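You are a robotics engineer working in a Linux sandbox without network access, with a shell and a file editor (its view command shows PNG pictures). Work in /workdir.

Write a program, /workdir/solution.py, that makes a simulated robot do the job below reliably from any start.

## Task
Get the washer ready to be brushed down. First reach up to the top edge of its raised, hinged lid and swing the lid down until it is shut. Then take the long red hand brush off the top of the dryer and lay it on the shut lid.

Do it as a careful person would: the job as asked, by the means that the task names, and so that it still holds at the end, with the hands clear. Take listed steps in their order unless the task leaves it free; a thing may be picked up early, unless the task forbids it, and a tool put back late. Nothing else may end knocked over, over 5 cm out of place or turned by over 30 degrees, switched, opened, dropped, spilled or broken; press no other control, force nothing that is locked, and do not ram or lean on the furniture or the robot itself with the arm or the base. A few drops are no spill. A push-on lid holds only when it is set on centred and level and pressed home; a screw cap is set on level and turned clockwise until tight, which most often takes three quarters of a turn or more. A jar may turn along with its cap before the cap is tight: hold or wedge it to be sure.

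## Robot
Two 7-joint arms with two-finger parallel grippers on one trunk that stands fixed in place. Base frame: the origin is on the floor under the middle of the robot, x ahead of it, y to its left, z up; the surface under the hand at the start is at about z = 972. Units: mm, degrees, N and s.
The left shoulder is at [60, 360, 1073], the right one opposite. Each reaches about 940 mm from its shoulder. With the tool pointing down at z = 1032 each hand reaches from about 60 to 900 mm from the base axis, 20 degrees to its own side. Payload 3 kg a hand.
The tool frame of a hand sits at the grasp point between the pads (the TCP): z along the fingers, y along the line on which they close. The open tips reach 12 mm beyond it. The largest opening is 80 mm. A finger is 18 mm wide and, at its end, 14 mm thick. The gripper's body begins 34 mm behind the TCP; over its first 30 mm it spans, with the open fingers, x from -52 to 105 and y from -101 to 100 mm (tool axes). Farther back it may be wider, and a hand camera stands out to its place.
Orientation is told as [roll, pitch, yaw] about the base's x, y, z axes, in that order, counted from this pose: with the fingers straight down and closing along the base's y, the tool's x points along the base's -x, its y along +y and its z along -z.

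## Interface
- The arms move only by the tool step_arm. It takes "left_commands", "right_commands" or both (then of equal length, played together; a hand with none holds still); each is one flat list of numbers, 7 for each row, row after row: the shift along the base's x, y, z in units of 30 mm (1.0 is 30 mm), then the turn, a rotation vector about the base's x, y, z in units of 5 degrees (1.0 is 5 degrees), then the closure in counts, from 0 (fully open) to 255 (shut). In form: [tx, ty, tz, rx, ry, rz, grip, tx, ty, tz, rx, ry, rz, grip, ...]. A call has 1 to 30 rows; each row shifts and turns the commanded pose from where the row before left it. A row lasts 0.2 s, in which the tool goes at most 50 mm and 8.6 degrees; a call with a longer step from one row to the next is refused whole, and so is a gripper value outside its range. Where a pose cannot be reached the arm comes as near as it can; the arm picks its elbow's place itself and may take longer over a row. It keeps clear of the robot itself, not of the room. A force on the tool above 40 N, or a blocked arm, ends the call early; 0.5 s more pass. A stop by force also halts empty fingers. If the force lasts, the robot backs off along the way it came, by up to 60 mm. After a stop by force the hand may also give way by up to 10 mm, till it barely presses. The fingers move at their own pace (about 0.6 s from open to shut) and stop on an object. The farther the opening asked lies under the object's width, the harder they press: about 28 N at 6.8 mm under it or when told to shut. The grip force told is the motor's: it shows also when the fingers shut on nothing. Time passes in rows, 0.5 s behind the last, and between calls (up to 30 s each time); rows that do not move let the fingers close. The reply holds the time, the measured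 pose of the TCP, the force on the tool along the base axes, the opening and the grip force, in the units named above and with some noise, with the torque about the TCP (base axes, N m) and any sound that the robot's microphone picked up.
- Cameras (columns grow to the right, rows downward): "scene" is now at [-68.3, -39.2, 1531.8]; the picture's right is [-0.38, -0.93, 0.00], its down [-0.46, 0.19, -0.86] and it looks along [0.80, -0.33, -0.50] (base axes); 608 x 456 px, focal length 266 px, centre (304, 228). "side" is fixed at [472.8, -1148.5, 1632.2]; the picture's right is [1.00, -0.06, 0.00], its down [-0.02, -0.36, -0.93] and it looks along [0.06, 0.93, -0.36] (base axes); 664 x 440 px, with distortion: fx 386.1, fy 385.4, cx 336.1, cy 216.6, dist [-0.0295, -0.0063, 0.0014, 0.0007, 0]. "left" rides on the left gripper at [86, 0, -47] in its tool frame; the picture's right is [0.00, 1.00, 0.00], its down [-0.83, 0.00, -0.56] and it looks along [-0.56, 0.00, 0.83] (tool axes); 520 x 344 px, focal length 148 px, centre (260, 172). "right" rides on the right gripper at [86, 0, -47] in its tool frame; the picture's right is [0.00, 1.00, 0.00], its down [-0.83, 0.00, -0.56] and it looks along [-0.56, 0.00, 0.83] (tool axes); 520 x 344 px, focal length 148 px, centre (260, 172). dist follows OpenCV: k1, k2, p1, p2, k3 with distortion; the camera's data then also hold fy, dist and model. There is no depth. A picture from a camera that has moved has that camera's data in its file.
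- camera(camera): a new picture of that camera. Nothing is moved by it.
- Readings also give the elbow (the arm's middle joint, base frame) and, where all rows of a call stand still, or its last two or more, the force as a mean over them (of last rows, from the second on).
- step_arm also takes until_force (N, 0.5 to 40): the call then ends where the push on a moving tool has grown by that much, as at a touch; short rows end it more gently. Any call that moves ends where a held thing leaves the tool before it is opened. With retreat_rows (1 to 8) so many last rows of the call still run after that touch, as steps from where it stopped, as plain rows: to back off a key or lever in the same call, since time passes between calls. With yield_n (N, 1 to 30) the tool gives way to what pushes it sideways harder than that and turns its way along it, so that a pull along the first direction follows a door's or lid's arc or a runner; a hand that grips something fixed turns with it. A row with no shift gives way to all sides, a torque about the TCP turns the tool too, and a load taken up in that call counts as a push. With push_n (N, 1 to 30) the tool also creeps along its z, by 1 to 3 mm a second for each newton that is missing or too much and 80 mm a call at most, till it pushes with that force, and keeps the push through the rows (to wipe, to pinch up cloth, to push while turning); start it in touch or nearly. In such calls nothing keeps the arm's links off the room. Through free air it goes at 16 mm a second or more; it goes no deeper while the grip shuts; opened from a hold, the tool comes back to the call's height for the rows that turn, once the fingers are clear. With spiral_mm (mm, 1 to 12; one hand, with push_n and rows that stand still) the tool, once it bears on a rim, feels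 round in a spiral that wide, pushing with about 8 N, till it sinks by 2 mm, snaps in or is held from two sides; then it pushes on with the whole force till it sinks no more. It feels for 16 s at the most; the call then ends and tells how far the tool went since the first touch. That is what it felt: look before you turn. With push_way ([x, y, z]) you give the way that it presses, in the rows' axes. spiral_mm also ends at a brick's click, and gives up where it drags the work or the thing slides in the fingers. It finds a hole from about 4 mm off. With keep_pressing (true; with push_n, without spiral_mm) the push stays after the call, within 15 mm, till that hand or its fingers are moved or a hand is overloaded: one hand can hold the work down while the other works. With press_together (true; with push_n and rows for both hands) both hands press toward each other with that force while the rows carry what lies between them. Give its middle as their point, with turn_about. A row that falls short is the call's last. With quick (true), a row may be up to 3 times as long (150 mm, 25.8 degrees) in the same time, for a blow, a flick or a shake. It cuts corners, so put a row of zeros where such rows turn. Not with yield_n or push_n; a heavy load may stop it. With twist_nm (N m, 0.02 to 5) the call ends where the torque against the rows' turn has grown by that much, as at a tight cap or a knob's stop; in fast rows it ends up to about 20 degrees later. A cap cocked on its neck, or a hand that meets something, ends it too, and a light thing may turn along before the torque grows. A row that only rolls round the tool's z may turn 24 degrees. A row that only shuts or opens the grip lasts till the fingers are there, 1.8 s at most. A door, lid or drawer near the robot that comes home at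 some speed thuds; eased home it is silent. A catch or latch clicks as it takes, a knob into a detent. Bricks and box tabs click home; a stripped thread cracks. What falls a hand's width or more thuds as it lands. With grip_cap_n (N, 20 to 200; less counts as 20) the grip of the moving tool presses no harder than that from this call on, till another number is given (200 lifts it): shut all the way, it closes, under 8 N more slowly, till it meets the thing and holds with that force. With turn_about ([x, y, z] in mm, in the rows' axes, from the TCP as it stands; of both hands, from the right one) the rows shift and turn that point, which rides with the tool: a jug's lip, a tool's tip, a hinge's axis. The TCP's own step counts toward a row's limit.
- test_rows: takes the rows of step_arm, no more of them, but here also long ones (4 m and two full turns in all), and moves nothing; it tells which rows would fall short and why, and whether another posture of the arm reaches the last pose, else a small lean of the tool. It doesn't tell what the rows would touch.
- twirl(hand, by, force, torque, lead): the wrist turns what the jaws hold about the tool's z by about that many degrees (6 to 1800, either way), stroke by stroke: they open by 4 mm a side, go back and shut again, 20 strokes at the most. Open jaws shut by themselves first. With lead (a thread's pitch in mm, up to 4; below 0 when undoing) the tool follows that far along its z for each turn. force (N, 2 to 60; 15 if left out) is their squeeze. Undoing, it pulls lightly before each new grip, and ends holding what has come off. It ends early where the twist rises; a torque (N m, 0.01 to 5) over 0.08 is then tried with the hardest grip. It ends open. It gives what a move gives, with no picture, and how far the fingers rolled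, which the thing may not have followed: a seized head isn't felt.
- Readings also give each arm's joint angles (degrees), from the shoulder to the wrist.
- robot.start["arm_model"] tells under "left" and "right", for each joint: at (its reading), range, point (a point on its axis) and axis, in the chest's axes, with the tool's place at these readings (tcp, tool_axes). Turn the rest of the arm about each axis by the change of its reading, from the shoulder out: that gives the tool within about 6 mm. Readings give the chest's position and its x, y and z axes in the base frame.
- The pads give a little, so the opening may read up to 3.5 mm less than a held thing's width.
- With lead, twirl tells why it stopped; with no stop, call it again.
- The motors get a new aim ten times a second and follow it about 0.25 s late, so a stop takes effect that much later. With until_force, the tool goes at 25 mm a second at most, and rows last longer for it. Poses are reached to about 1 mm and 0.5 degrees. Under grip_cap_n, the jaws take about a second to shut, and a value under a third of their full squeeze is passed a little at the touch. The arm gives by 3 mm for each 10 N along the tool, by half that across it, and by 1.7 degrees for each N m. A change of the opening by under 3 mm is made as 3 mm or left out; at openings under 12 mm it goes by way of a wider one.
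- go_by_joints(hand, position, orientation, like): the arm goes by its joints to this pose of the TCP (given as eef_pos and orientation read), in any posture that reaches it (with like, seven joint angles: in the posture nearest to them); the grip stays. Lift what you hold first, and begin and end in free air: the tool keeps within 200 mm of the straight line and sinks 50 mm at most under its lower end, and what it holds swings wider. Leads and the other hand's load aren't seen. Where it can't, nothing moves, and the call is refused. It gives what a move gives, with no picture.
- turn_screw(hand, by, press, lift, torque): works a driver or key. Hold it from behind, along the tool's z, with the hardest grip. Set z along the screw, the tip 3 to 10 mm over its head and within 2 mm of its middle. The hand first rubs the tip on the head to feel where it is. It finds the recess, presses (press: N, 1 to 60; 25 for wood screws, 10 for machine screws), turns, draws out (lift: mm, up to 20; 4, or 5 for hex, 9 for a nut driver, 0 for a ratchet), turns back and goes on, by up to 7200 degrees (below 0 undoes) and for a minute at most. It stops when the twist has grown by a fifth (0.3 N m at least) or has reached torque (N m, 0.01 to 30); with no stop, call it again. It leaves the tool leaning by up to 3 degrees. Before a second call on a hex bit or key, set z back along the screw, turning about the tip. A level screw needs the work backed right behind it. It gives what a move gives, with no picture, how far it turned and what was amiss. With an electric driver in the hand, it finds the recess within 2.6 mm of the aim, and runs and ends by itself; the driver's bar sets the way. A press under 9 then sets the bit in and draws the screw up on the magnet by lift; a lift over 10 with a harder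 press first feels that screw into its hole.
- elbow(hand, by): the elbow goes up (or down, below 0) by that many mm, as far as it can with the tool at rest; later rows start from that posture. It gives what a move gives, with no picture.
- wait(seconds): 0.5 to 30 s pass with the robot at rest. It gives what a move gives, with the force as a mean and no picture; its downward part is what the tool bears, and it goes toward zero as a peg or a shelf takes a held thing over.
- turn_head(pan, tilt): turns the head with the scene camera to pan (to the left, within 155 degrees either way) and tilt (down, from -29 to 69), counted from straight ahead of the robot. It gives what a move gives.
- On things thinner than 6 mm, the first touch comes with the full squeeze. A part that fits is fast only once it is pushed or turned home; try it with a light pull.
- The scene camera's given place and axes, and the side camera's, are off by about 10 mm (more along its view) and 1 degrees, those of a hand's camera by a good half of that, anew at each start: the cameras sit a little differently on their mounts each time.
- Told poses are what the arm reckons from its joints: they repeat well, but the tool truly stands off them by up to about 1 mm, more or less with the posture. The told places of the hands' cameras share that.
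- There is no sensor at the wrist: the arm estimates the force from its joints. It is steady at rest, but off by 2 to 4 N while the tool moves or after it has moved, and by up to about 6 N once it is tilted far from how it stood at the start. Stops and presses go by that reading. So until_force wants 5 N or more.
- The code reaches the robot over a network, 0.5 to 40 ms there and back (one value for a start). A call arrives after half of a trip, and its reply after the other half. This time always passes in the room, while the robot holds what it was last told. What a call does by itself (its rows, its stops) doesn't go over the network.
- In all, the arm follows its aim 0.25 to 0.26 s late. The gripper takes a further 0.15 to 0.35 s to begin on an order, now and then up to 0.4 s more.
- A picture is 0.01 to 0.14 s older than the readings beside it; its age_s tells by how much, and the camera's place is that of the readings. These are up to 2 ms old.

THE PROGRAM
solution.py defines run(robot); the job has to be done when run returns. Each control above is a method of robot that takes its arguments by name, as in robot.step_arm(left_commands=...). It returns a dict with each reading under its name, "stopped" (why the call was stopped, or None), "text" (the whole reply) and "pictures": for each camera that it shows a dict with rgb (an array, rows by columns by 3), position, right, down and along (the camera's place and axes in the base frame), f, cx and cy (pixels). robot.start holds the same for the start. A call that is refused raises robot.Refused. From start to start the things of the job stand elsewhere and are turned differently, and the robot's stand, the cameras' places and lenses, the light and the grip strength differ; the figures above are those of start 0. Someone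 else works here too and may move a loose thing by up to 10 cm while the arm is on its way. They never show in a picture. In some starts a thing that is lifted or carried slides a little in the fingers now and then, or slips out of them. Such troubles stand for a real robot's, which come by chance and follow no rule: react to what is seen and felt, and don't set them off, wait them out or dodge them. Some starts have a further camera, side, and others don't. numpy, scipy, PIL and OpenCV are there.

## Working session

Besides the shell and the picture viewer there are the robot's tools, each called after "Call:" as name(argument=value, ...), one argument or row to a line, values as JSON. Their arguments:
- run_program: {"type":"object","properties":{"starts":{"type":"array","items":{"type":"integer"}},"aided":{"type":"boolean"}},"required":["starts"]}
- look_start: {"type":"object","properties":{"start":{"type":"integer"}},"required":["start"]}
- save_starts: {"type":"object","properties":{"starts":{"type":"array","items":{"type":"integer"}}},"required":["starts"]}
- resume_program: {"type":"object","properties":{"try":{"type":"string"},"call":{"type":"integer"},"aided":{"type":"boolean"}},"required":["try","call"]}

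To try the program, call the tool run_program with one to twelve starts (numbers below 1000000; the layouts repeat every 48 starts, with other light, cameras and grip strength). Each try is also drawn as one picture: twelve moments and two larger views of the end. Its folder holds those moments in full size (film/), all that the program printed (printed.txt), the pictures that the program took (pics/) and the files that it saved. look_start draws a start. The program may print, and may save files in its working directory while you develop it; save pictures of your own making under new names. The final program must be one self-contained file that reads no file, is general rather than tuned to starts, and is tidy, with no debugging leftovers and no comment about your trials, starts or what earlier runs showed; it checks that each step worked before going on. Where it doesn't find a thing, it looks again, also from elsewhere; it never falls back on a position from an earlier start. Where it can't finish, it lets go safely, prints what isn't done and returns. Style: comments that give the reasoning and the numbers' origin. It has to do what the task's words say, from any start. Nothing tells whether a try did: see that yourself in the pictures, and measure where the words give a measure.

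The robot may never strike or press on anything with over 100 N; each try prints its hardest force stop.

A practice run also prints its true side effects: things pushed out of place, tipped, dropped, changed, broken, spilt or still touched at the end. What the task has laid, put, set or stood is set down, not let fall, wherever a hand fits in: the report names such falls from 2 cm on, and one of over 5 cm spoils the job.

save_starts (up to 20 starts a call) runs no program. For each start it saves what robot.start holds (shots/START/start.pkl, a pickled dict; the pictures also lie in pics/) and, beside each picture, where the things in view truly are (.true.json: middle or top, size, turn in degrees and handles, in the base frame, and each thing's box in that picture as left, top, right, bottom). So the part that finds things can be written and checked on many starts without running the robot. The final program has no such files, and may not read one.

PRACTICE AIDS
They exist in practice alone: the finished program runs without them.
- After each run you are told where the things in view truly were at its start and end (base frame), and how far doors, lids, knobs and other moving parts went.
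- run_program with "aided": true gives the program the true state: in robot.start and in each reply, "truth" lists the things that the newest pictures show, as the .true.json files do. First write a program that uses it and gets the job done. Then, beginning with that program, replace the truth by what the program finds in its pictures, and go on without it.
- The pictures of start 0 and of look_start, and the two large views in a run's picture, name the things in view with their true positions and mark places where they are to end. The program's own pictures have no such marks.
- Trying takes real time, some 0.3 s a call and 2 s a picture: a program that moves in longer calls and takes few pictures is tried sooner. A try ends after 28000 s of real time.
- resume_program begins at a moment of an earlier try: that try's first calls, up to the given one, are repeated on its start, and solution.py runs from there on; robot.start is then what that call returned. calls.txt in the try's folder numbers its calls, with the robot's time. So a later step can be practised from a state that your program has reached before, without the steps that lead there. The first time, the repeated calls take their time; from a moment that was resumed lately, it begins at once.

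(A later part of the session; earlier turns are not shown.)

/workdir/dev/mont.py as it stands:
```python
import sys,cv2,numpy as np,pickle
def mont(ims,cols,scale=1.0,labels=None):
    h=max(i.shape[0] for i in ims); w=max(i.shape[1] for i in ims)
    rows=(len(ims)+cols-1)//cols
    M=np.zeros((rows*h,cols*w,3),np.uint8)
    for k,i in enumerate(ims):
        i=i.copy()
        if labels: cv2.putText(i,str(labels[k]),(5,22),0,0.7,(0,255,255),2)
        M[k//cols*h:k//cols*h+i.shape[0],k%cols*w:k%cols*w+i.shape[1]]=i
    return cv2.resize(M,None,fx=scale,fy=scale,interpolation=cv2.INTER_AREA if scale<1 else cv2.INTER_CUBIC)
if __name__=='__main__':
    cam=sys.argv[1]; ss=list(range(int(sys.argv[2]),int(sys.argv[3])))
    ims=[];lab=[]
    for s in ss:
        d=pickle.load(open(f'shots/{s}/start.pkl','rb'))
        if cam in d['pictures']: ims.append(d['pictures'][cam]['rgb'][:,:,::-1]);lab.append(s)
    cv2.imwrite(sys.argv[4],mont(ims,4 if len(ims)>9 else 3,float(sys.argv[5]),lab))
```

View /workdir/dev/m1.png

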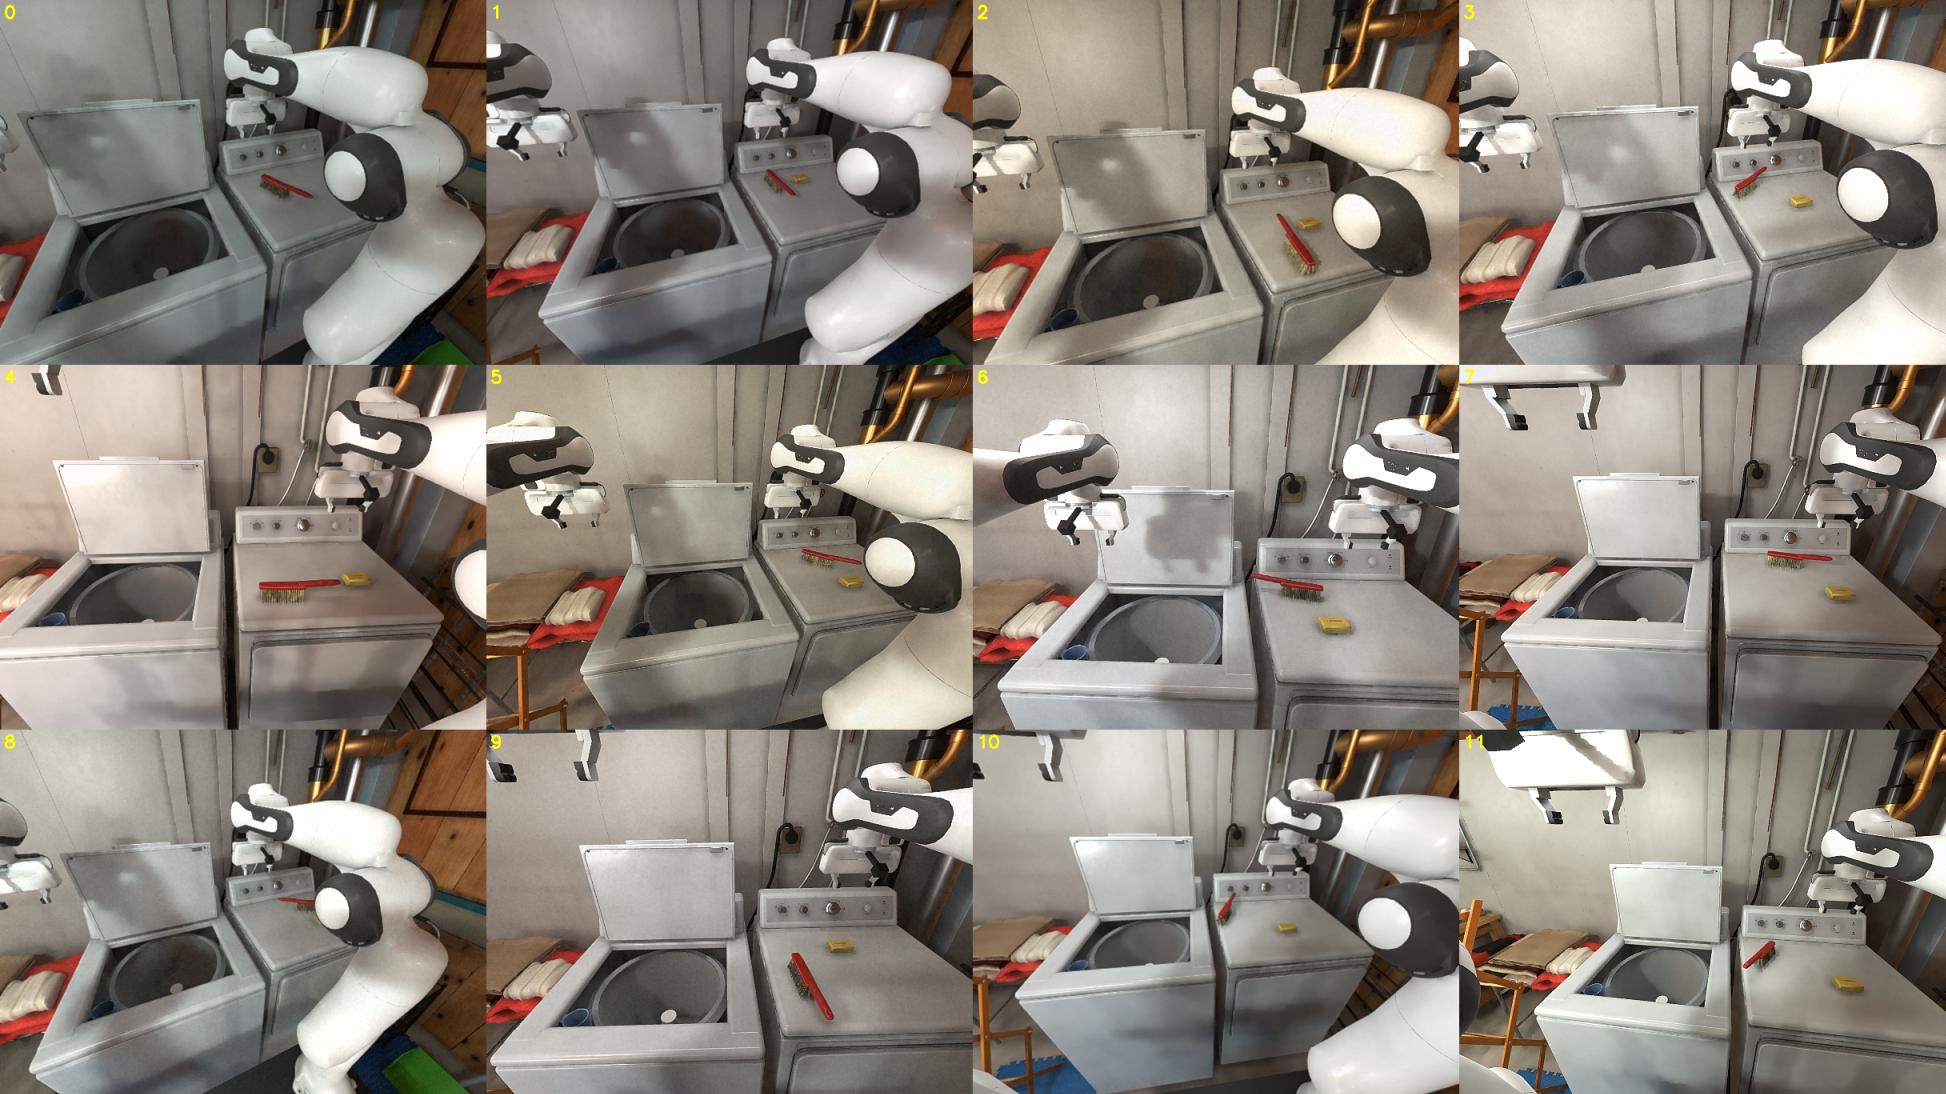

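View /workdir/dev/m2.png

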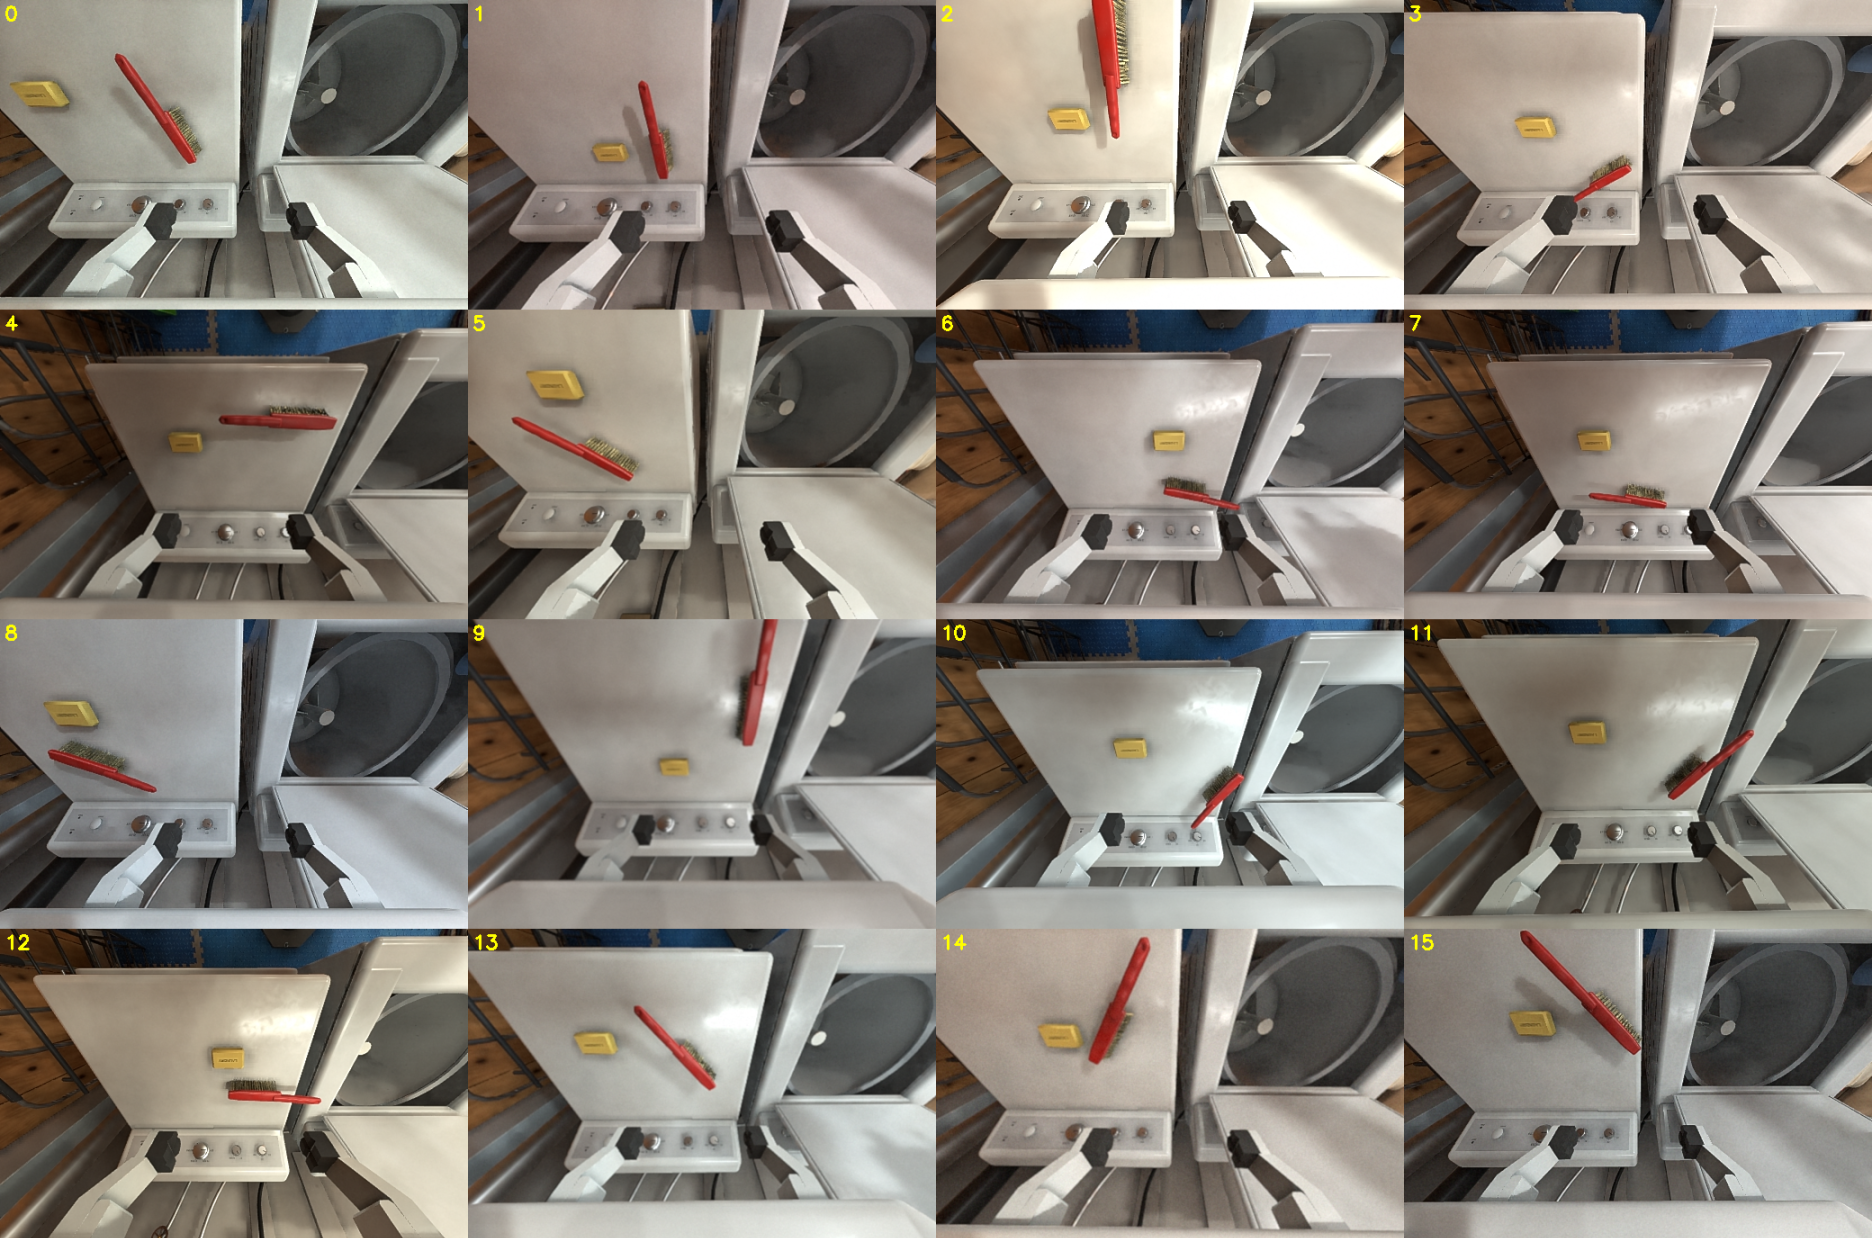

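```bash
cd /workdir; python3 dev/mont.py side 0 9 dev/m1.png 0.95; python3 - <<'E'
import pickle,cv2
d=pickle.load(open('shots/9/start.pkl','rb'))
im=d['pictures']['scene']['rgb'][:,:,::-1]
cv2.imwrite('dev/m2.png',cv2.resize(im[110:430,0:400],None,fx=4,fy=4,interpolation=cv2.INTER_CUBIC))
for s in range(32):
    d=pickle.load(open(f'shots/{s}/start.pkl','rb'))
    P=d['pictures']
    import numpy as np
    print(s,[(c,P[c]['rgb'].shape[:2],P[c]['f'],P[c].get('dist')) for c in('scene','right','left')],P['scene']['position'],(P['right']['position']-d['right_eef_pos']).round(1),P['right']['along'],d['left_orientation'])
E
```

```text
0 [('scene', (456, 608), 265.6, None), ('right', (344, 520), 148.4, None), ('left', (344, 520), 148.4, None)] [ -68.3  -39.2 1531.8] [-86.4   0.2  47.5] [ 0.5617 -0.     -0.8274] [0.0, 0.0, 0.0]
1 [('scene', (456, 608), 241.7, None), ('right', (344, 520), 148.4, None), ('left', (344, 520), 148.4, None)] [ -65.4  -26.7 1528. ] [-85.8  -0.6  47.4] [ 0.563  -0.0015 -0.8264] [0.0, 0.0, 0.0]
2 [('scene', (456, 608), 271.9, None), ('right', (344, 520), 148.4, None), ('left', (344, 520), 148.4, None)] [ -62.   -28.1 1541.2] [-85.2   0.   47.4] [ 5.609e-01 -6.000e-04 -8.279e-01] [0.0, 0.0, 0.1]
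3 [('scene', (456, 608), 278.8, None), ('right', (344, 520), 148.4, None), ('left', (344, 520), 148.4, None)] [ -62.9  -26.  1535.3] [-87.2  -0.8  46.3] [ 0.5625  0.0009 -0.8268] [0.0, 0.0, 0.0]
4 [('scene', (456, 608), 290.5, None), ('right', (344, 520), 148.4, None), ('left', (344, 520), 148.4, None)] [ -60.5   -7.3 1532.7] [-86.1  -0.2  47.9] [ 0.5612 -0.0009 -0.8277] [0.0, 0.1, -0.1]
5 [('scene', (456, 608), 234.1, None), ('right', (344, 520), 148.4, None), ('left', (344, 520), 148.4, None)] [ -61.6  -18.1 1533.9] [-85.9  -0.4  47.5] [ 5.610e-01  3.000e-04 -8.278e-01] [0.0, 0.0, 0.0]
6 [('scene', (456, 608), 314.6, None), ('right', (344, 520), 148.4, None), ('left', (344, 520), 148.4, None)] [ -57.2    2.7 1546.6] [-86.4  -0.6  47.3] [ 5.628e-01  1.000e-04 -8.266e-01] [0.1, 0.0, 0.0]
7 [('scene', (456, 608), 271.7, None), ('right', (344, 520), 148.4, None), ('left', (344, 520), 148.4, None)] [ -59.5    7.9 1537. ] [-86.1   1.   47.3] [ 0.5621 -0.0026 -0.8271] [0.0, 0.0, 0.0]
8 [('scene', (456, 608), 226.7, None), ('right', (344, 520), 148.4, None), ('left', (344, 520), 148.4, None)] [ -68.6  -38.7 1530.3] [-86.1   0.8  47.4] [ 5.625e-01  5.000e-04 -8.268e-01] [0.0, 0.0, 0.0]
9 [('scene', (456, 608), 281.6, None), ('right', (344, 520), 148.4, None), ('left', (344, 520), 148.4, None)] [ -59.    -3.8 1537.6] [-82.5  -0.7  42.5] [ 5.626e-01 -7.000e-04 -8.267e-01] [0.0, 0.0, 0.1]
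10 [('scene', (456, 608), 229.3, None), ('right', (344, 520), 148.4, None), ('left', (344, 520), 148.4, None)] [ -61.6  -13.4 1531.2] [-86.   -0.6  47.3] [ 0.5625 -0.0009 -0.8268] [0.0, 0.0, 0.0]
11 [('scene', (456, 608), 241.0, None), ('right', (344, 520), 148.4, None), ('left', (344, 520), 148.4, None)] [ -58.2   13.6 1545.8] [-85.5  -0.5  47.7] [ 5.606e-01  2.000e-04 -8.282e-01] [0.0, 0.1, 0.1]
12 [('scene', (456, 608), 280.9, None), ('right', (344, 520), 148.4, None), ('left', (344, 520), 148.4, None)] [ -59.1    1.9 1537.2] [-85.1  -0.2  47.6] [ 0.5613  0.0012 -0.8276] [-0.1, 0.0, 0.1]
13 [('scene', (456, 608), 261.3, None), ('right', (344, 520), 148.4, None), ('left', (344, 520), 148.4, None)] [ -60.7  -17.4 1536.7] [-85.8   0.7  47.4] [ 5.637e-01 -3.000e-04 -8.260e-01] [0.0, 0.0, 0.0]
14 [('scene', (456, 608), 241.6, None), ('right', (344, 520), 148.4, None), ('left', (344, 520), 148.4, None)] [ -63.6  -31.9 1539. ] [-86.3   0.   47.1] [ 5.625e-01  2.000e-04 -8.268e-01] [0.0, 0.0, 0.1]
15 [('scene', (456, 608), 262.8, None), ('right', (344, 520), 148.4, None), ('left', (344, 520), 148.4, None)] [ -66.4  -37.  1535.1] [-86.3   0.   47.5] [ 5.611e-01  2.000e-04 -8.278e-01] [-0.1, 0.1, 0.0]
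16 [('scene', (456, 608), 228.0, None), ('right', (344, 520), 148.4, None), ('left', (344, 520), 148.4, None)] [ -61.6  -25.8 1540.2] [-86.1  -0.6  47.7] [ 0.5619 -0.0015 -0.8272] [0.0, 0.0, 0.0]
17 [('scene', (456, 608), 234.1, None), ('right', (344, 520), 148.4, None), ('left', (344, 520), 148.4, None)] [ -64.7  -21.8 1526.5] [-86.3  -0.8  47.3] [ 5.635e-01 -1.000e-04 -8.262e-01] [0.0, 0.0, 0.2]
18 [('scene', (456, 608), 251.9, None), ('right', (344, 520), 148.4, None), ('left', (344, 520), 148.4, None)] [-6.0100e+01 -3.0000e-01  1.5334e+03] [-85.1  -0.1  47.2] [ 0.5639 -0.0018 -0.8259] [0.0, 0.0, 0.1]
19 [('scene', (456, 608), 256.0, None), ('right', (344, 520), 148.4, None), ('left', (344, 520), 148.4, None)] [ -62.8  -27.6 1537. ] [-85.6   0.8  47.1] [ 5.631e-01  3.000e-04 -8.264e-01] [0.0, 0.0, 0.0]
20 [('scene', (456, 608), 316.1, None), ('right', (344, 520), 148.4, None), ('left', (344, 520), 148.4, None)] [-5.9100e+01 -1.4000e+00  1.5376e+03] [-85.6   0.9  47.6] [ 0.5629 -0.0015 -0.8265] [0.0, 0.0, 0.0]
21 [('scene', (456, 608), 235.0, None), ('right', (344, 520), 148.4, None), ('left', (344, 520), 148.4, None)] [ -59.1  -18.  1544.5] [-85.9  -0.6  47.2] [ 5.628e-01  1.000e-04 -8.266e-01] [0.0, 0.0, 0.0]
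22 [('scene', (456, 608), 308.8, None), ('right', (344, 520), 148.4, None), ('left', (344, 520), 148.4, None)] [ -66.   -37.7 1537.4] [-85.2   0.5  47.2] [ 0.5627 -0.0022 -0.8266] [0.0, 0.0, 0.0]
23 [('scene', (456, 608), 291.1, None), ('right', (344, 520), 148.4, None), ('left', (344, 520), 148.4, None)] [ -62.4  -27.5 1538.7] [-86.6   0.   47.5] [ 0.5626  0.     -0.8267] [0.1, 0.1, 0.0]
24 [('scene', (456, 608), 251.4, None), ('right', (344, 520), 148.4, None), ('left', (344, 520), 148.4, None)] [ -64.2  -31.9 1536.5] [-86.6   0.1  47.6] [ 5.622e-01  3.000e-04 -8.270e-01] [0.0, 0.0, 0.0]
25 [('scene', (456, 608), 305.5, None), ('right', (344, 520), 148.4, None), ('left', (344, 520), 148.4, None)] [ -58.5   -4.8 1540.6] [-86.7   0.1  47.5] [ 0.5621 -0.     -0.8271] [0.1, 0.1, 0.1]
26 [('scene', (456, 608), 241.7, None), ('right', (344, 520), 148.4, None), ('left', (344, 520), 148.4, None)] [ -62.6  -30.  1541. ] [-86.6  -0.6  47.1] [ 0.565   0.0009 -0.8251] [0.0, 0.0, 0.0]
27 [('scene', (456, 608), 226.6, None), ('right', (344, 520), 148.4, None), ('left', (344, 520), 148.4, None)] [ -64.2  -14.4 1524.4] [-85.5   0.8  47.4] [ 5.611e-01 -2.000e-04 -8.278e-01] [0.0, 0.0, 0.0]
28 [('scene', (456, 608), 255.9, None), ('right', (344, 520), 148.4, None), ('left', (344, 520), 148.4, None)] [ -59.7   11.8 1537.8] [-86.3  -0.2  47.4] [ 5.629e-01 -1.000e-04 -8.265e-01] [0.0, 0.0, 0.0]
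29 [('scene', (456, 608), 275.1, None), ('right', (344, 520), 148.4, None), ('left', (344, 520), 148.4, None)] [ -60.5    5.8 1532.6] [-85.9   0.6  47.9] [ 5.596e-01  2.000e-04 -8.288e-01] [0.0, 0.0, 0.1]
30 [('scene', (456, 608), 305.3, None), ('right', (344, 520), 148.4, None), ('left', (344, 520), 148.4, None)] [ -69.6  -41.3 1530.5] [-85.1   0.6  47.4] [ 5.610e-01  8.000e-04 -8.278e-01] [0.0, 0.0, 0.0]
31 [('scene', (456, 608), 270.4, None), ('right', (344, 520), 148.4, None), ('left', (344, 520), 148.4, None)] [ -61.2  -17.  1534.8] [-86.7   0.2  47.5] [ 0.5633 -0.0011 -0.8262] [-0.1, -0.1, 0.1]
```

View /workdir/dev/m1.png

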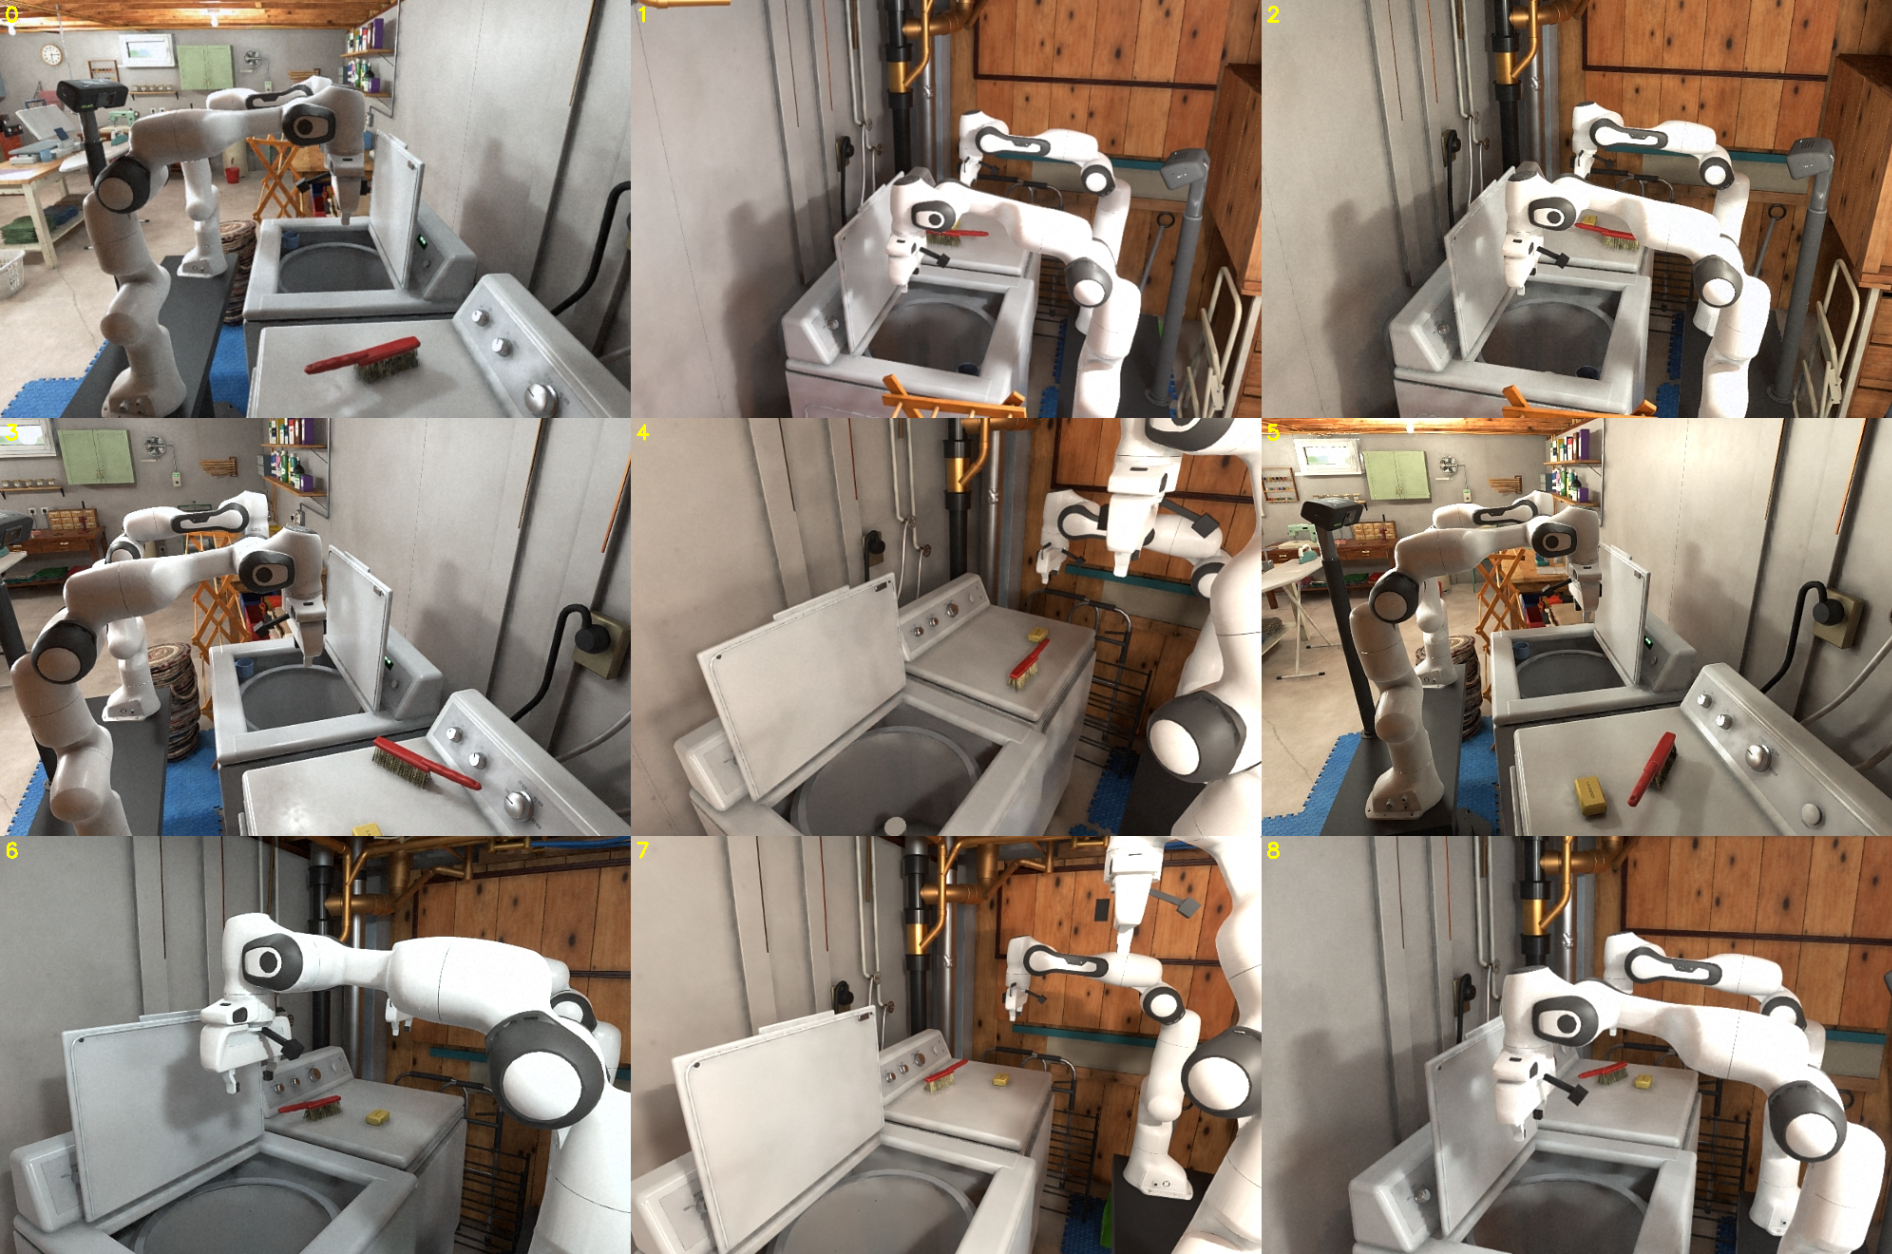

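View /workdir/dev/m2.png

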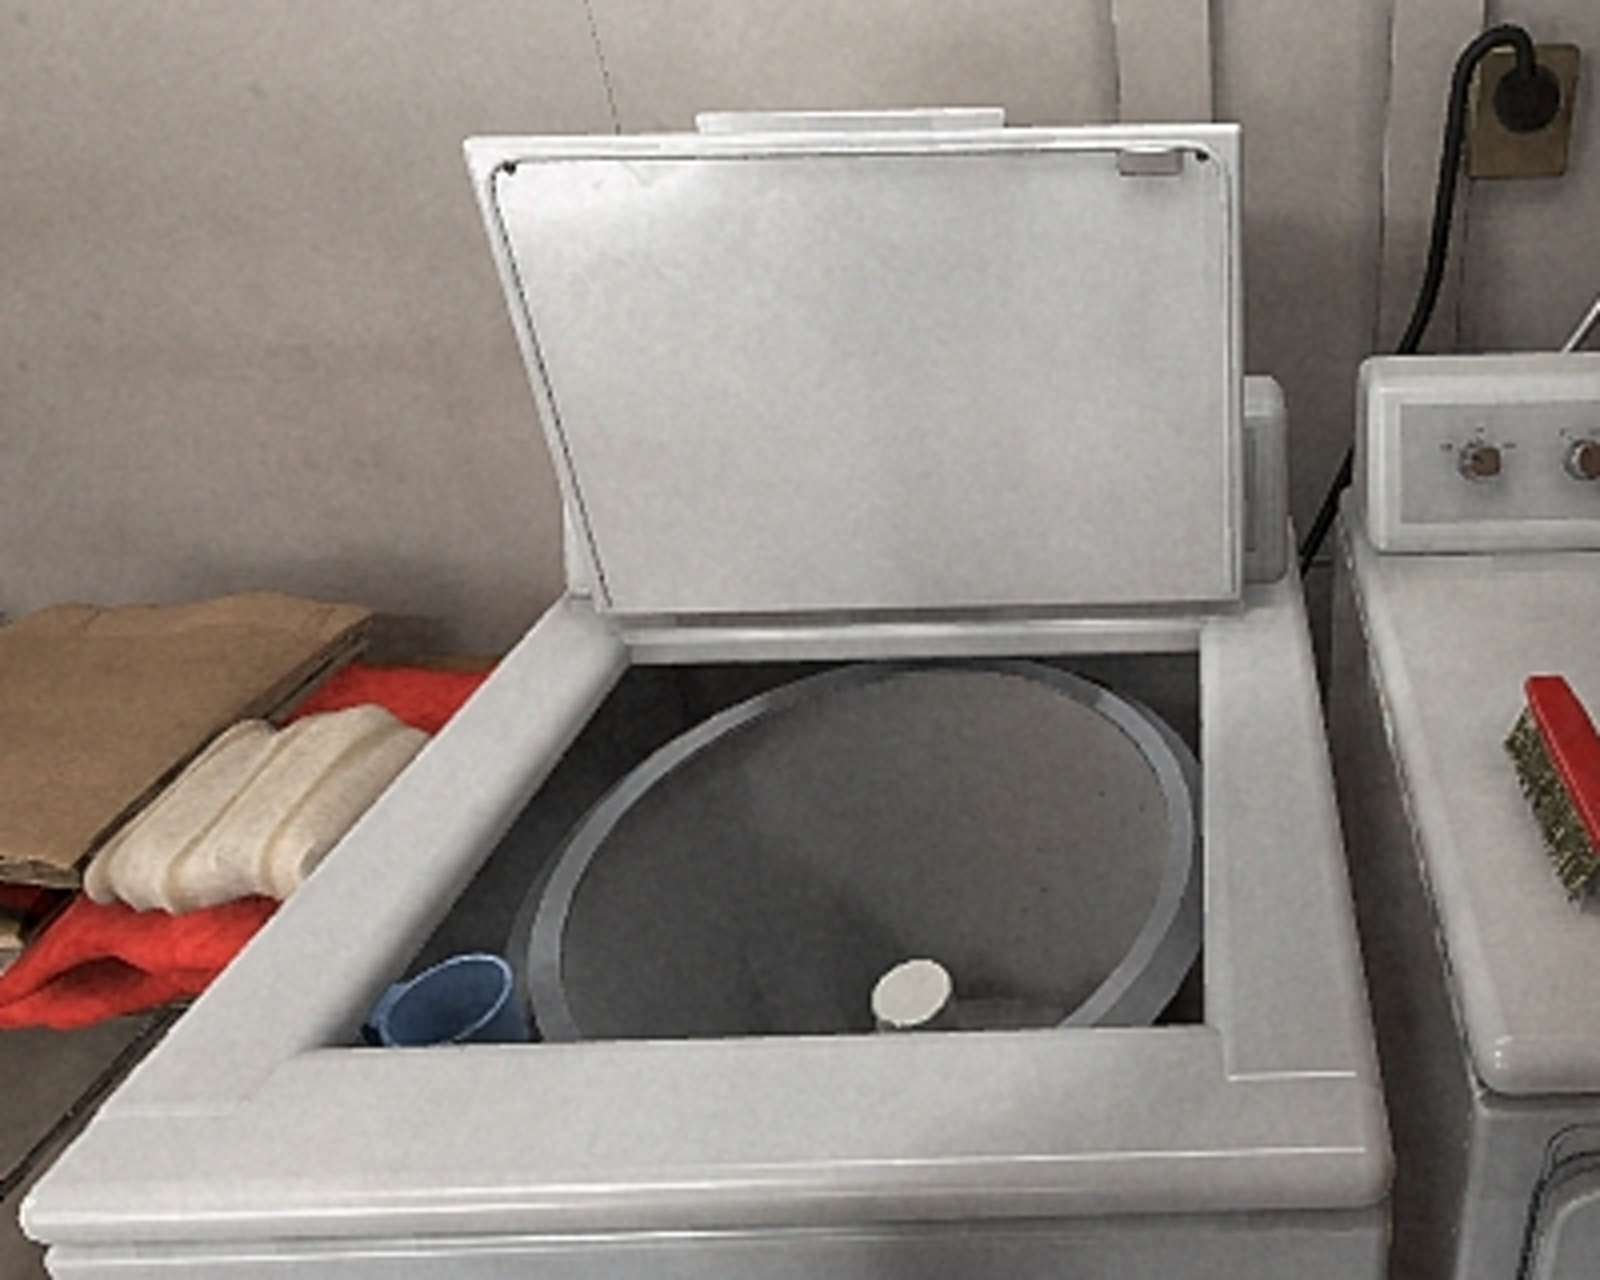

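```bash
cd /workdir; cat > dev/kin.py <<'E'
import numpy as np,pickle
from scipy.spatial.transform import Rotation as Ro
from scipy.optimize import least_squares
d=pickle.load(open('/workdir/shots/0/start.pkl','rb'))
AM=d['arm_model'];CH=np.array([0,0,1073.])
R0=np.diag([-1.,1,-1])
def rot(rpy): return Ro.from_euler('xyz',rpy,degrees=True).as_matrix()@R0
def fk(h,q,full=False):
    m=AM[h];R=np.eye(3);t=np.zeros(3);P=[];A=[]
    for i in range(7):
        a=np.array(m['axis'][i]);a/=np.linalg.norm(a);p=np.array(m['point'][i])
        P.append(R@p+t+CH);A.append(R@a)
        Ri=Ro.from_rotvec(a*np.radians(q[i]-m['at'][i])).as_matrix()
        t=t+R@(p-Ri@p);R=R@Ri
    p=R@np.array(m['tcp'])+t+CH;Rt=R@np.array(m['tool_axes']).T
    return (p,Rt,np.array(P),np.array(A)) if full else (p,Rt)
def ik(h,p,R,q0=None,margin=3):
    m=AM[h];rg=np.array(m['range']);q0=np.array(m['at'] if q0 is None else q0,float)
    def f(q):
        pp,RR=fk(h,q)
        return np.r_[pp-p,300*Ro.from_matrix(RR@R.T).as_rotvec(),0.003*(q-q0)]
    r=least_squares(f,np.clip(q0,rg[:,0]+margin+.1,rg[:,1]-margin-.1),bounds=(rg[:,0]+margin,rg[:,1]-margin),max_nfev=60)
    return r.x,np.linalg.norm(r.fun[:6])
if __name__=='__main__':
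    np.set_printoptions(precision=0,suppress=True,linewidth=200)
    for hx,y in[(788,80),(838,130),(888,320),(888,130)]:
        for roll in(0,90,-90,180):
            for pitch in(-20,-30,-40,-50,-60,-70):
                R=rot([0,pitch,0])@Ro.from_euler('z',roll,degrees=True).as_matrix()
                q0=np.array(AM['left']['at']);q0[6]=-roll
                q,e=ik('left',np.array([hx+30,y,1390.]),R,q0)
                if roll in(0,90):print(hx,y,roll,pitch,q,round(e,1))
E
python3 dev/kin.py
```

```text
788 80 0 -20 [25. 40. -9. 27. -0. 86. 19.] 78.6
788 80 0 -30 [ 28.  41. -14.  27.  -0.  79.  19.] 49.8
788 80 0 -40 [ 29.  42. -18.  27.  -0.  72.  20.] 22.0
788 80 0 -50 [ 26.  35.  -5.  40. -17.  59.  26.] 0.0
788 80 0 -60 [ 24.  26.  -2.  60. -30.  40.  36.] 0.0
788 80 0 -70 [ 22.  23.  -1.  68. -46.  28.  50.] 0.0
788 80 90 -20 [ 25.  40.  -9.  27.  -0.  86. -71.] 78.6
788 80 90 -30 [ 27.  41. -14.  27.  -0.  79. -71.] 49.9
788 80 90 -40 [ 29.  42. -18.  27.  -1.  72. -70.] 22.1
788 80 90 -50 [ 25.  35.  -4.  40. -18.  59. -64.] 0.0
788 80 90 -60 [ 24.  26.  -2.  60. -30.  40. -54.] 0.0
788 80 90 -70 [ 22.  23.  -0.  68. -46.  28. -40.] 0.0
838 130 0 -20 [20. 41. -7. 27. -0. 82. 15.] 98.5
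838 130 0 -30 [ 21.  42. -11.  27.  -0.  75.  15.] 69.7
838 130 0 -40 [ 23.  43. -14.  27.  -0.  68.  16.] 42.1
838 130 0 -50 [ 24.  45. -17.  27.  -1.  60.  17.] 16.3
838 130 0 -60 [ 22.  37.  -7.  43. -17.  43.  24.] 0.0
838 130 0 -70 [ 22.  31.  -9.  57. -28.  26.  35.] 0.0
838 130 90 -20 [ 20.  41.  -7.  27.  -0.  82. -75.] 98.6
838 130 90 -30 [ 21.  42. -11.  27.  -0.  75. -75.] 69.7
838 130 90 -40 [ 23.  43. -14.  27.  -0.  68. -74.] 42.1
838 130 90 -50 [ 24.  45. -17.  27.  -1.  60. -73.] 16.3
838 130 90 -60 [ 20.  37.  -4.  43. -19.  43. -65.] 0.0
838 130 90 -70 [ 20.  31.  -5.  57. -31.  26. -53.] 0.0
888 320 0 -20 [ 3. 42. -1. 27.  0. 79.  2.] 109.3
888 320 0 -30 [ 4. 43. -2. 27.  0. 72.  3.] 79.9
888 320 0 -40 [ 4. 44. -2. 27. -0. 64.  3.] 51.9
888 320 0 -50 [ 4. 45. -3. 27. -0. 56.  3.] 26.1
888 320 0 -60 [ 4. 47. -4. 27. -0. 46.  3.] 3.4
888 320 0 -70 [ 4. 37. -3. 51. -3. 23.  5.] 0.0
888 320 90 -20 [  3.  42.  -1.  27.   0.  79. -88.] 109.3
888 320 90 -30 [  4.  43.  -2.  27.  -0.  72. -87.] 79.9
888 320 90 -40 [  4.  44.  -2.  27.  -0.  64. -87.] 52.0
888 320 90 -50 [  4.  45.  -3.  27.  -0.  56. -87.] 26.1
888 320 90 -60 [  4.  47.  -4.  27.  -0.  46. -87.] 3.4
888 320 90 -70 [  4.  37.  -3.  51.  -3.  23. -85.] 0.0
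888 130 0 -20 [18. 43. -7. 27. -0. 77. 14.] 131.4
888 130 0 -30 [ 20.  44. -10.  27.  -0.  70.  14.] 103.3
888 130 0 -40 [ 21.  46. -13.  27.  -0.  62.  15.] 76.8
888 130 0 -50 [ 22.  47. -17.  27.  -0.  54.  16.] 52.5
888 130 0 -60 [ 23.  49. -21.  27.  -0.  45.  18.] 31.4
888 130 0 -70 [ 24.  52. -26.  27.  -0.  35.  21.] 14.5
888 130 90 -20 [ 18.  43.  -7.  27.  -0.  77. -76.] 131.4
888 130 90 -30 [ 20.  44. -10.  27.  -0.  70. -76.] 103.4
888 130 90 -40 [ 21.  46. -13.  27.  -0.  62. -75.] 76.9
888 130 90 -50 [ 22.  47. -17.  27.  -0.  54. -74.] 52.6
888 130 90 -60 [ 23.  49. -21.  27.  -0.  45. -72.] 31.4
888 130 90 -70 [ 24.  52. -26.  27.  -0.  35. -69.] 14.5
```

```bash
cd /workdir; cat > solution.py <<'E'
import numpy as np
from scipy.spatial.transform import Rotation as Ro
R0=np.diag([-1.,1,-1])
def rot(rpy): return Ro.from_euler('xyz',rpy,degrees=True).as_matrix()@R0
def Rz(a): return Ro.from_euler('z',a,degrees=True).as_matrix()
class B:
    def __init__(s,robot): s.r=robot; s.last=robot.start; s.g={'left':0,'right':0}
    def pose(s,h): return np.array(s.last[h+'_eef_pos']),rot(s.last[h+'_orientation'])
    def go(s,h,p,R,g=None,step=45,**kw):
        if g is not None: s.g[h]=g
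        p0,Ra=s.pose(h); d=np.array(p)-p0; w=Ro.from_matrix(R@Ra.T).as_rotvec(degrees=True)
        n=int(max(1,np.ceil(np.linalg.norm(d)/step),np.ceil(np.linalg.norm(w)/8)))
        while n>0:
            k=min(n,30)
            row=list(d/n/30)+list(w/n/5)+[s.g[h]]
            s.last=s.r.step_arm(**{h+'_commands':[float(x) for x in row]*k},**kw)
            d=d*(n-k)/n;w=w*(n-k)/n;n-=k
        print(s.last['text'],list(s.last['pictures']));print()
def run(robot):
    b=B(robot)
    b.go('left',[420,200,1500],rot([0,-40,0]))
    b.go('left',[330,120,1500],rot([0,0,0]))
    r=robot.turn_head(pan=20,tilt=5); print(r['text'],list(r['pictures']))
    robot.camera(camera='scene')
    b.go('left',[250,80,1500],rot([0,0,25]))
    r=robot.camera(camera='scene');print(r['text'])
    b.go('left',[250,80,1500],rot([0,0,115]))
    robot.camera(camera='scene')
    b.go('left',[250,80,1500],rot([0,0,25]),g=255)
    robot.camera(camera='scene')
    robot.camera(camera='left')
    b.go('left',[650,100,1450],rot([0,-60,0]),g=0)
    robot.camera(camera='left')
    b.go('left',[720,140,1440],rot([0,-60,0])@Rz(90),g=0)
    robot.camera(camera='left')
    robot.camera(camera='side')
E
```

```text
(no output)
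```

Call:
run_program(
  starts=[0],
  aided=true,
)

```text
start 0: the program ran to its end; ended at 19 s after 16 calls; force stops 0; side effects: none; picture: runs/004_start0/film.png
truly, at the start (base frame, mm): washer lid middle [796.0, 49.0, 1189.0], turned to 92.0 degrees (shut 0.0, open 104.0); hand brush middle [607.0, -532.0, 1011.0], turned 18.0 degrees; washer start button middle [862.0, -190.0, 1056.0], slid to -0.0 (shut 0.0, open 5.0); dryer heat dial middle [904.0, -456.0, 1058.0], turned to 0.0 degrees (shut 0.0, open 120.0)
truly, at the end (base frame, mm): washer lid middle [796.0, 49.0, 1189.0], turned to 92.0 degrees (shut 0.0, open 104.0); hand brush middle [607.0, -532.0, 1011.0], turned 18.0 degrees; washer start button middle [862.0, -190.0, 1056.0], slid to -0.0 (shut 0.0, open 5.0); dryer heat dial middle [904.0, -456.0, 1058.0], turned to 0.0 degrees (shut 0.0, open 120.0)
truly, parts that move: washer lid turns from 0 (shut) to 104 (open) degrees: 92 at the start, 92 to 92 on the way, 92 at the end; washer start button slides from 0 (shut) to 5 (open) mm: -0 at the start, -0 to -0 on the way, -0 at the end; dryer heat dial turns from 0 (shut) to 120 (open) degrees: 0 at the start, 0 to 0 on the way, 0 at the end
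, 1073.0]
chest axes: [[1.0, 0.0, 0.0], [0.0, 1.0, 0.0], [0.0, 0.0, 1.0]]
head pan, tilt: [19.9, 5.0] []

clock: 13.9
left_eef_pos: [250.1, 79.2, 1501.0]
left_orientation: [-0.2, 0.2, 25.2]
left_contact_force: [-0.1, -0.4, 0.5]
left_moment: [0.12, -0.04, -0.04]
left_grip_width: 0.0
left_gripper_force: 22.2
left_joint angles: [-64.6, -43.1, 35.2, 56.8, 52.7, 150.1, 36.5]
left_elbow: [31.1, 189.0, 1350.0]
right_eef_pos: [573.2, -359.2, 1305.7]
right_orientation: [0.0, 0.0, 0.1]
right_contact_force: [-2.1, -0.3, 0.8]
right_moment: [0.02, -0.29, 0.07]
right_grip_width: 79.9
right_gripper_force: 0.1
right_joint angles: [0.1, -5.7, 0.0, 90.5, 0.0, 95.3, 0.0]
right_elbow: [110.8, -360.0, 1395.9]
left joints allow a turn about the tool's z of: [280.0, -90.0]
chest position: [-0.1, 0.0, 1073.0]
chest axes: [[1.0, 0.0, 0.0001], [0.0, 1.0, 0.0], [-0.0001, 0.0, 1.0]]
head pan, tilt: [19.9, 5.0] []

clock: 16.4
left_eef_pos: [650.1, 100.8, 1448.9]
left_orientation: [-0.1, -59.9, 0.5]
left_contact_force: [3.4, 0.3, -2.6]
left_moment: [0.0, 0.1, -0.11]
left_grip_width: 79.9
left_gripper_force: 0.1
left_joint angles: [-87.0, -66.5, 54.9, 89.9, 73.9, 63.1, -11.6]
left_elbow: [113.0, 86.0, 1241.9]
right_eef_pos: [573.6, -359.2, 1305.6]
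right_orientation: [0.0, 0.0, 0.1]
right_contact_force: [-2.3, -1.0, 0.7]
right_moment: [0.08, -0.43, -0.03]
right_grip_width: 79.9
right_gripper_force: 0.0
right_joint angles: [0.1, -5.7, 0.0, 90.5, 0.0, 95.3, 0.0]
right_elbow: [110.8, -360.0, 1395.9]
left joints allow a turn about the tool's z of: [240.0, -130.0]
chest position: [0.2, 0.0, 1073.0]
chest axes: [[1.0, 0.0, -0.0002], [0.0, 1.0, 0.0], [0.0002, 0.0, 1.0]]
head pan, tilt: [19.9, 5.0] []

clock: 19.4
left_eef_pos: [718.9, 138.5, 1440.7]
left_orientation: [59.9, 0.2, -90.3]
left_contact_force: [3.3, -0.2, -0.4]
left_moment: [-0.13, 0.27, -0.03]
left_grip_width: 79.9
left_gripper_force: 0.0
left_joint angles: [-95.1, -56.8, 66.5, 82.1, 69.4, 55.2, -103.2]
left_elbow: [157.0, 121.0, 1274.0]
right_eef_pos: [573.2, -359.3, 1305.7]
right_orientation: [0.0, 0.0, 0.1]
right_contact_force: [-2.7, 0.1, 0.7]
right_moment: [-0.05, -0.29, -0.17]
right_grip_width: 79.9
right_gripper_force: 0.1
right_joint angles: [0.1, -5.7, 0.0, 90.5, 0.0, 95.3, 0.0]
right_elbow: [110.8, -360.0, 1395.9]
left joints allow a turn about the tool's z of: [110.0, -220.0]
chest position: [-0.1, 0.0, 1073.0]
chest axes: [[1.0, 0.0, 0.0002], [0.0, 1.0, 0.0001], [-0.0002, -0.0001, 1.0]]
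head pan, tilt: [19.9, 5.0] []
```

```bash
cd /workdir; ls runs/004_start0 runs/004_start0/pics; cat runs/004_start0/calls.txt | cut -c1-200; python3 - <<'E'
import sys,glob,cv2
sys.path.insert(0,'dev')
from mont import mont
fs=sorted(glob.glob('runs/004_start0/pics/*.png'))
fs=[f for f in fs if '000_' not in f]
cv2.imwrite('dev/m1.png',mont([cv2.imread(f) for f in fs],3,1.0,[f.split('/')[-1] for f in fs]))
E
```

```text
runs/004_start0:
calls.txt
film
film.png
pics
printed.txt
solution.py

runs/004_start0/pics:
000_left.json
000_left.png
000_right.json
000_right.png
000_scene.json
000_scene.png
000_side.json
000_side.png
005_scene.json
005_scene.png
007_scene.json
007_scene.png
009_scene.json
009_scene.png
011_scene.json
011_scene.png
012_left.json
012_left.png
014_left.json
014_left.png
017_left.json
017_left.png
018_side.json
018_side.png
1 1.9 s step_arm
2 3.6 s step_arm
3 5.1 s turn_head
4 5.2 s camera
5 6.5 s step_arm
6 6.5 s camera
7 10.2 s step_arm
8 10.2 s camera
9 13.9 s step_arm
10 13.9 s camera
11 13.9 s camera
12 16.4 s step_arm
13 16.4 s camera
14 19.4 s step_arm
15 19.4 s camera
16 19.4 s camera
```

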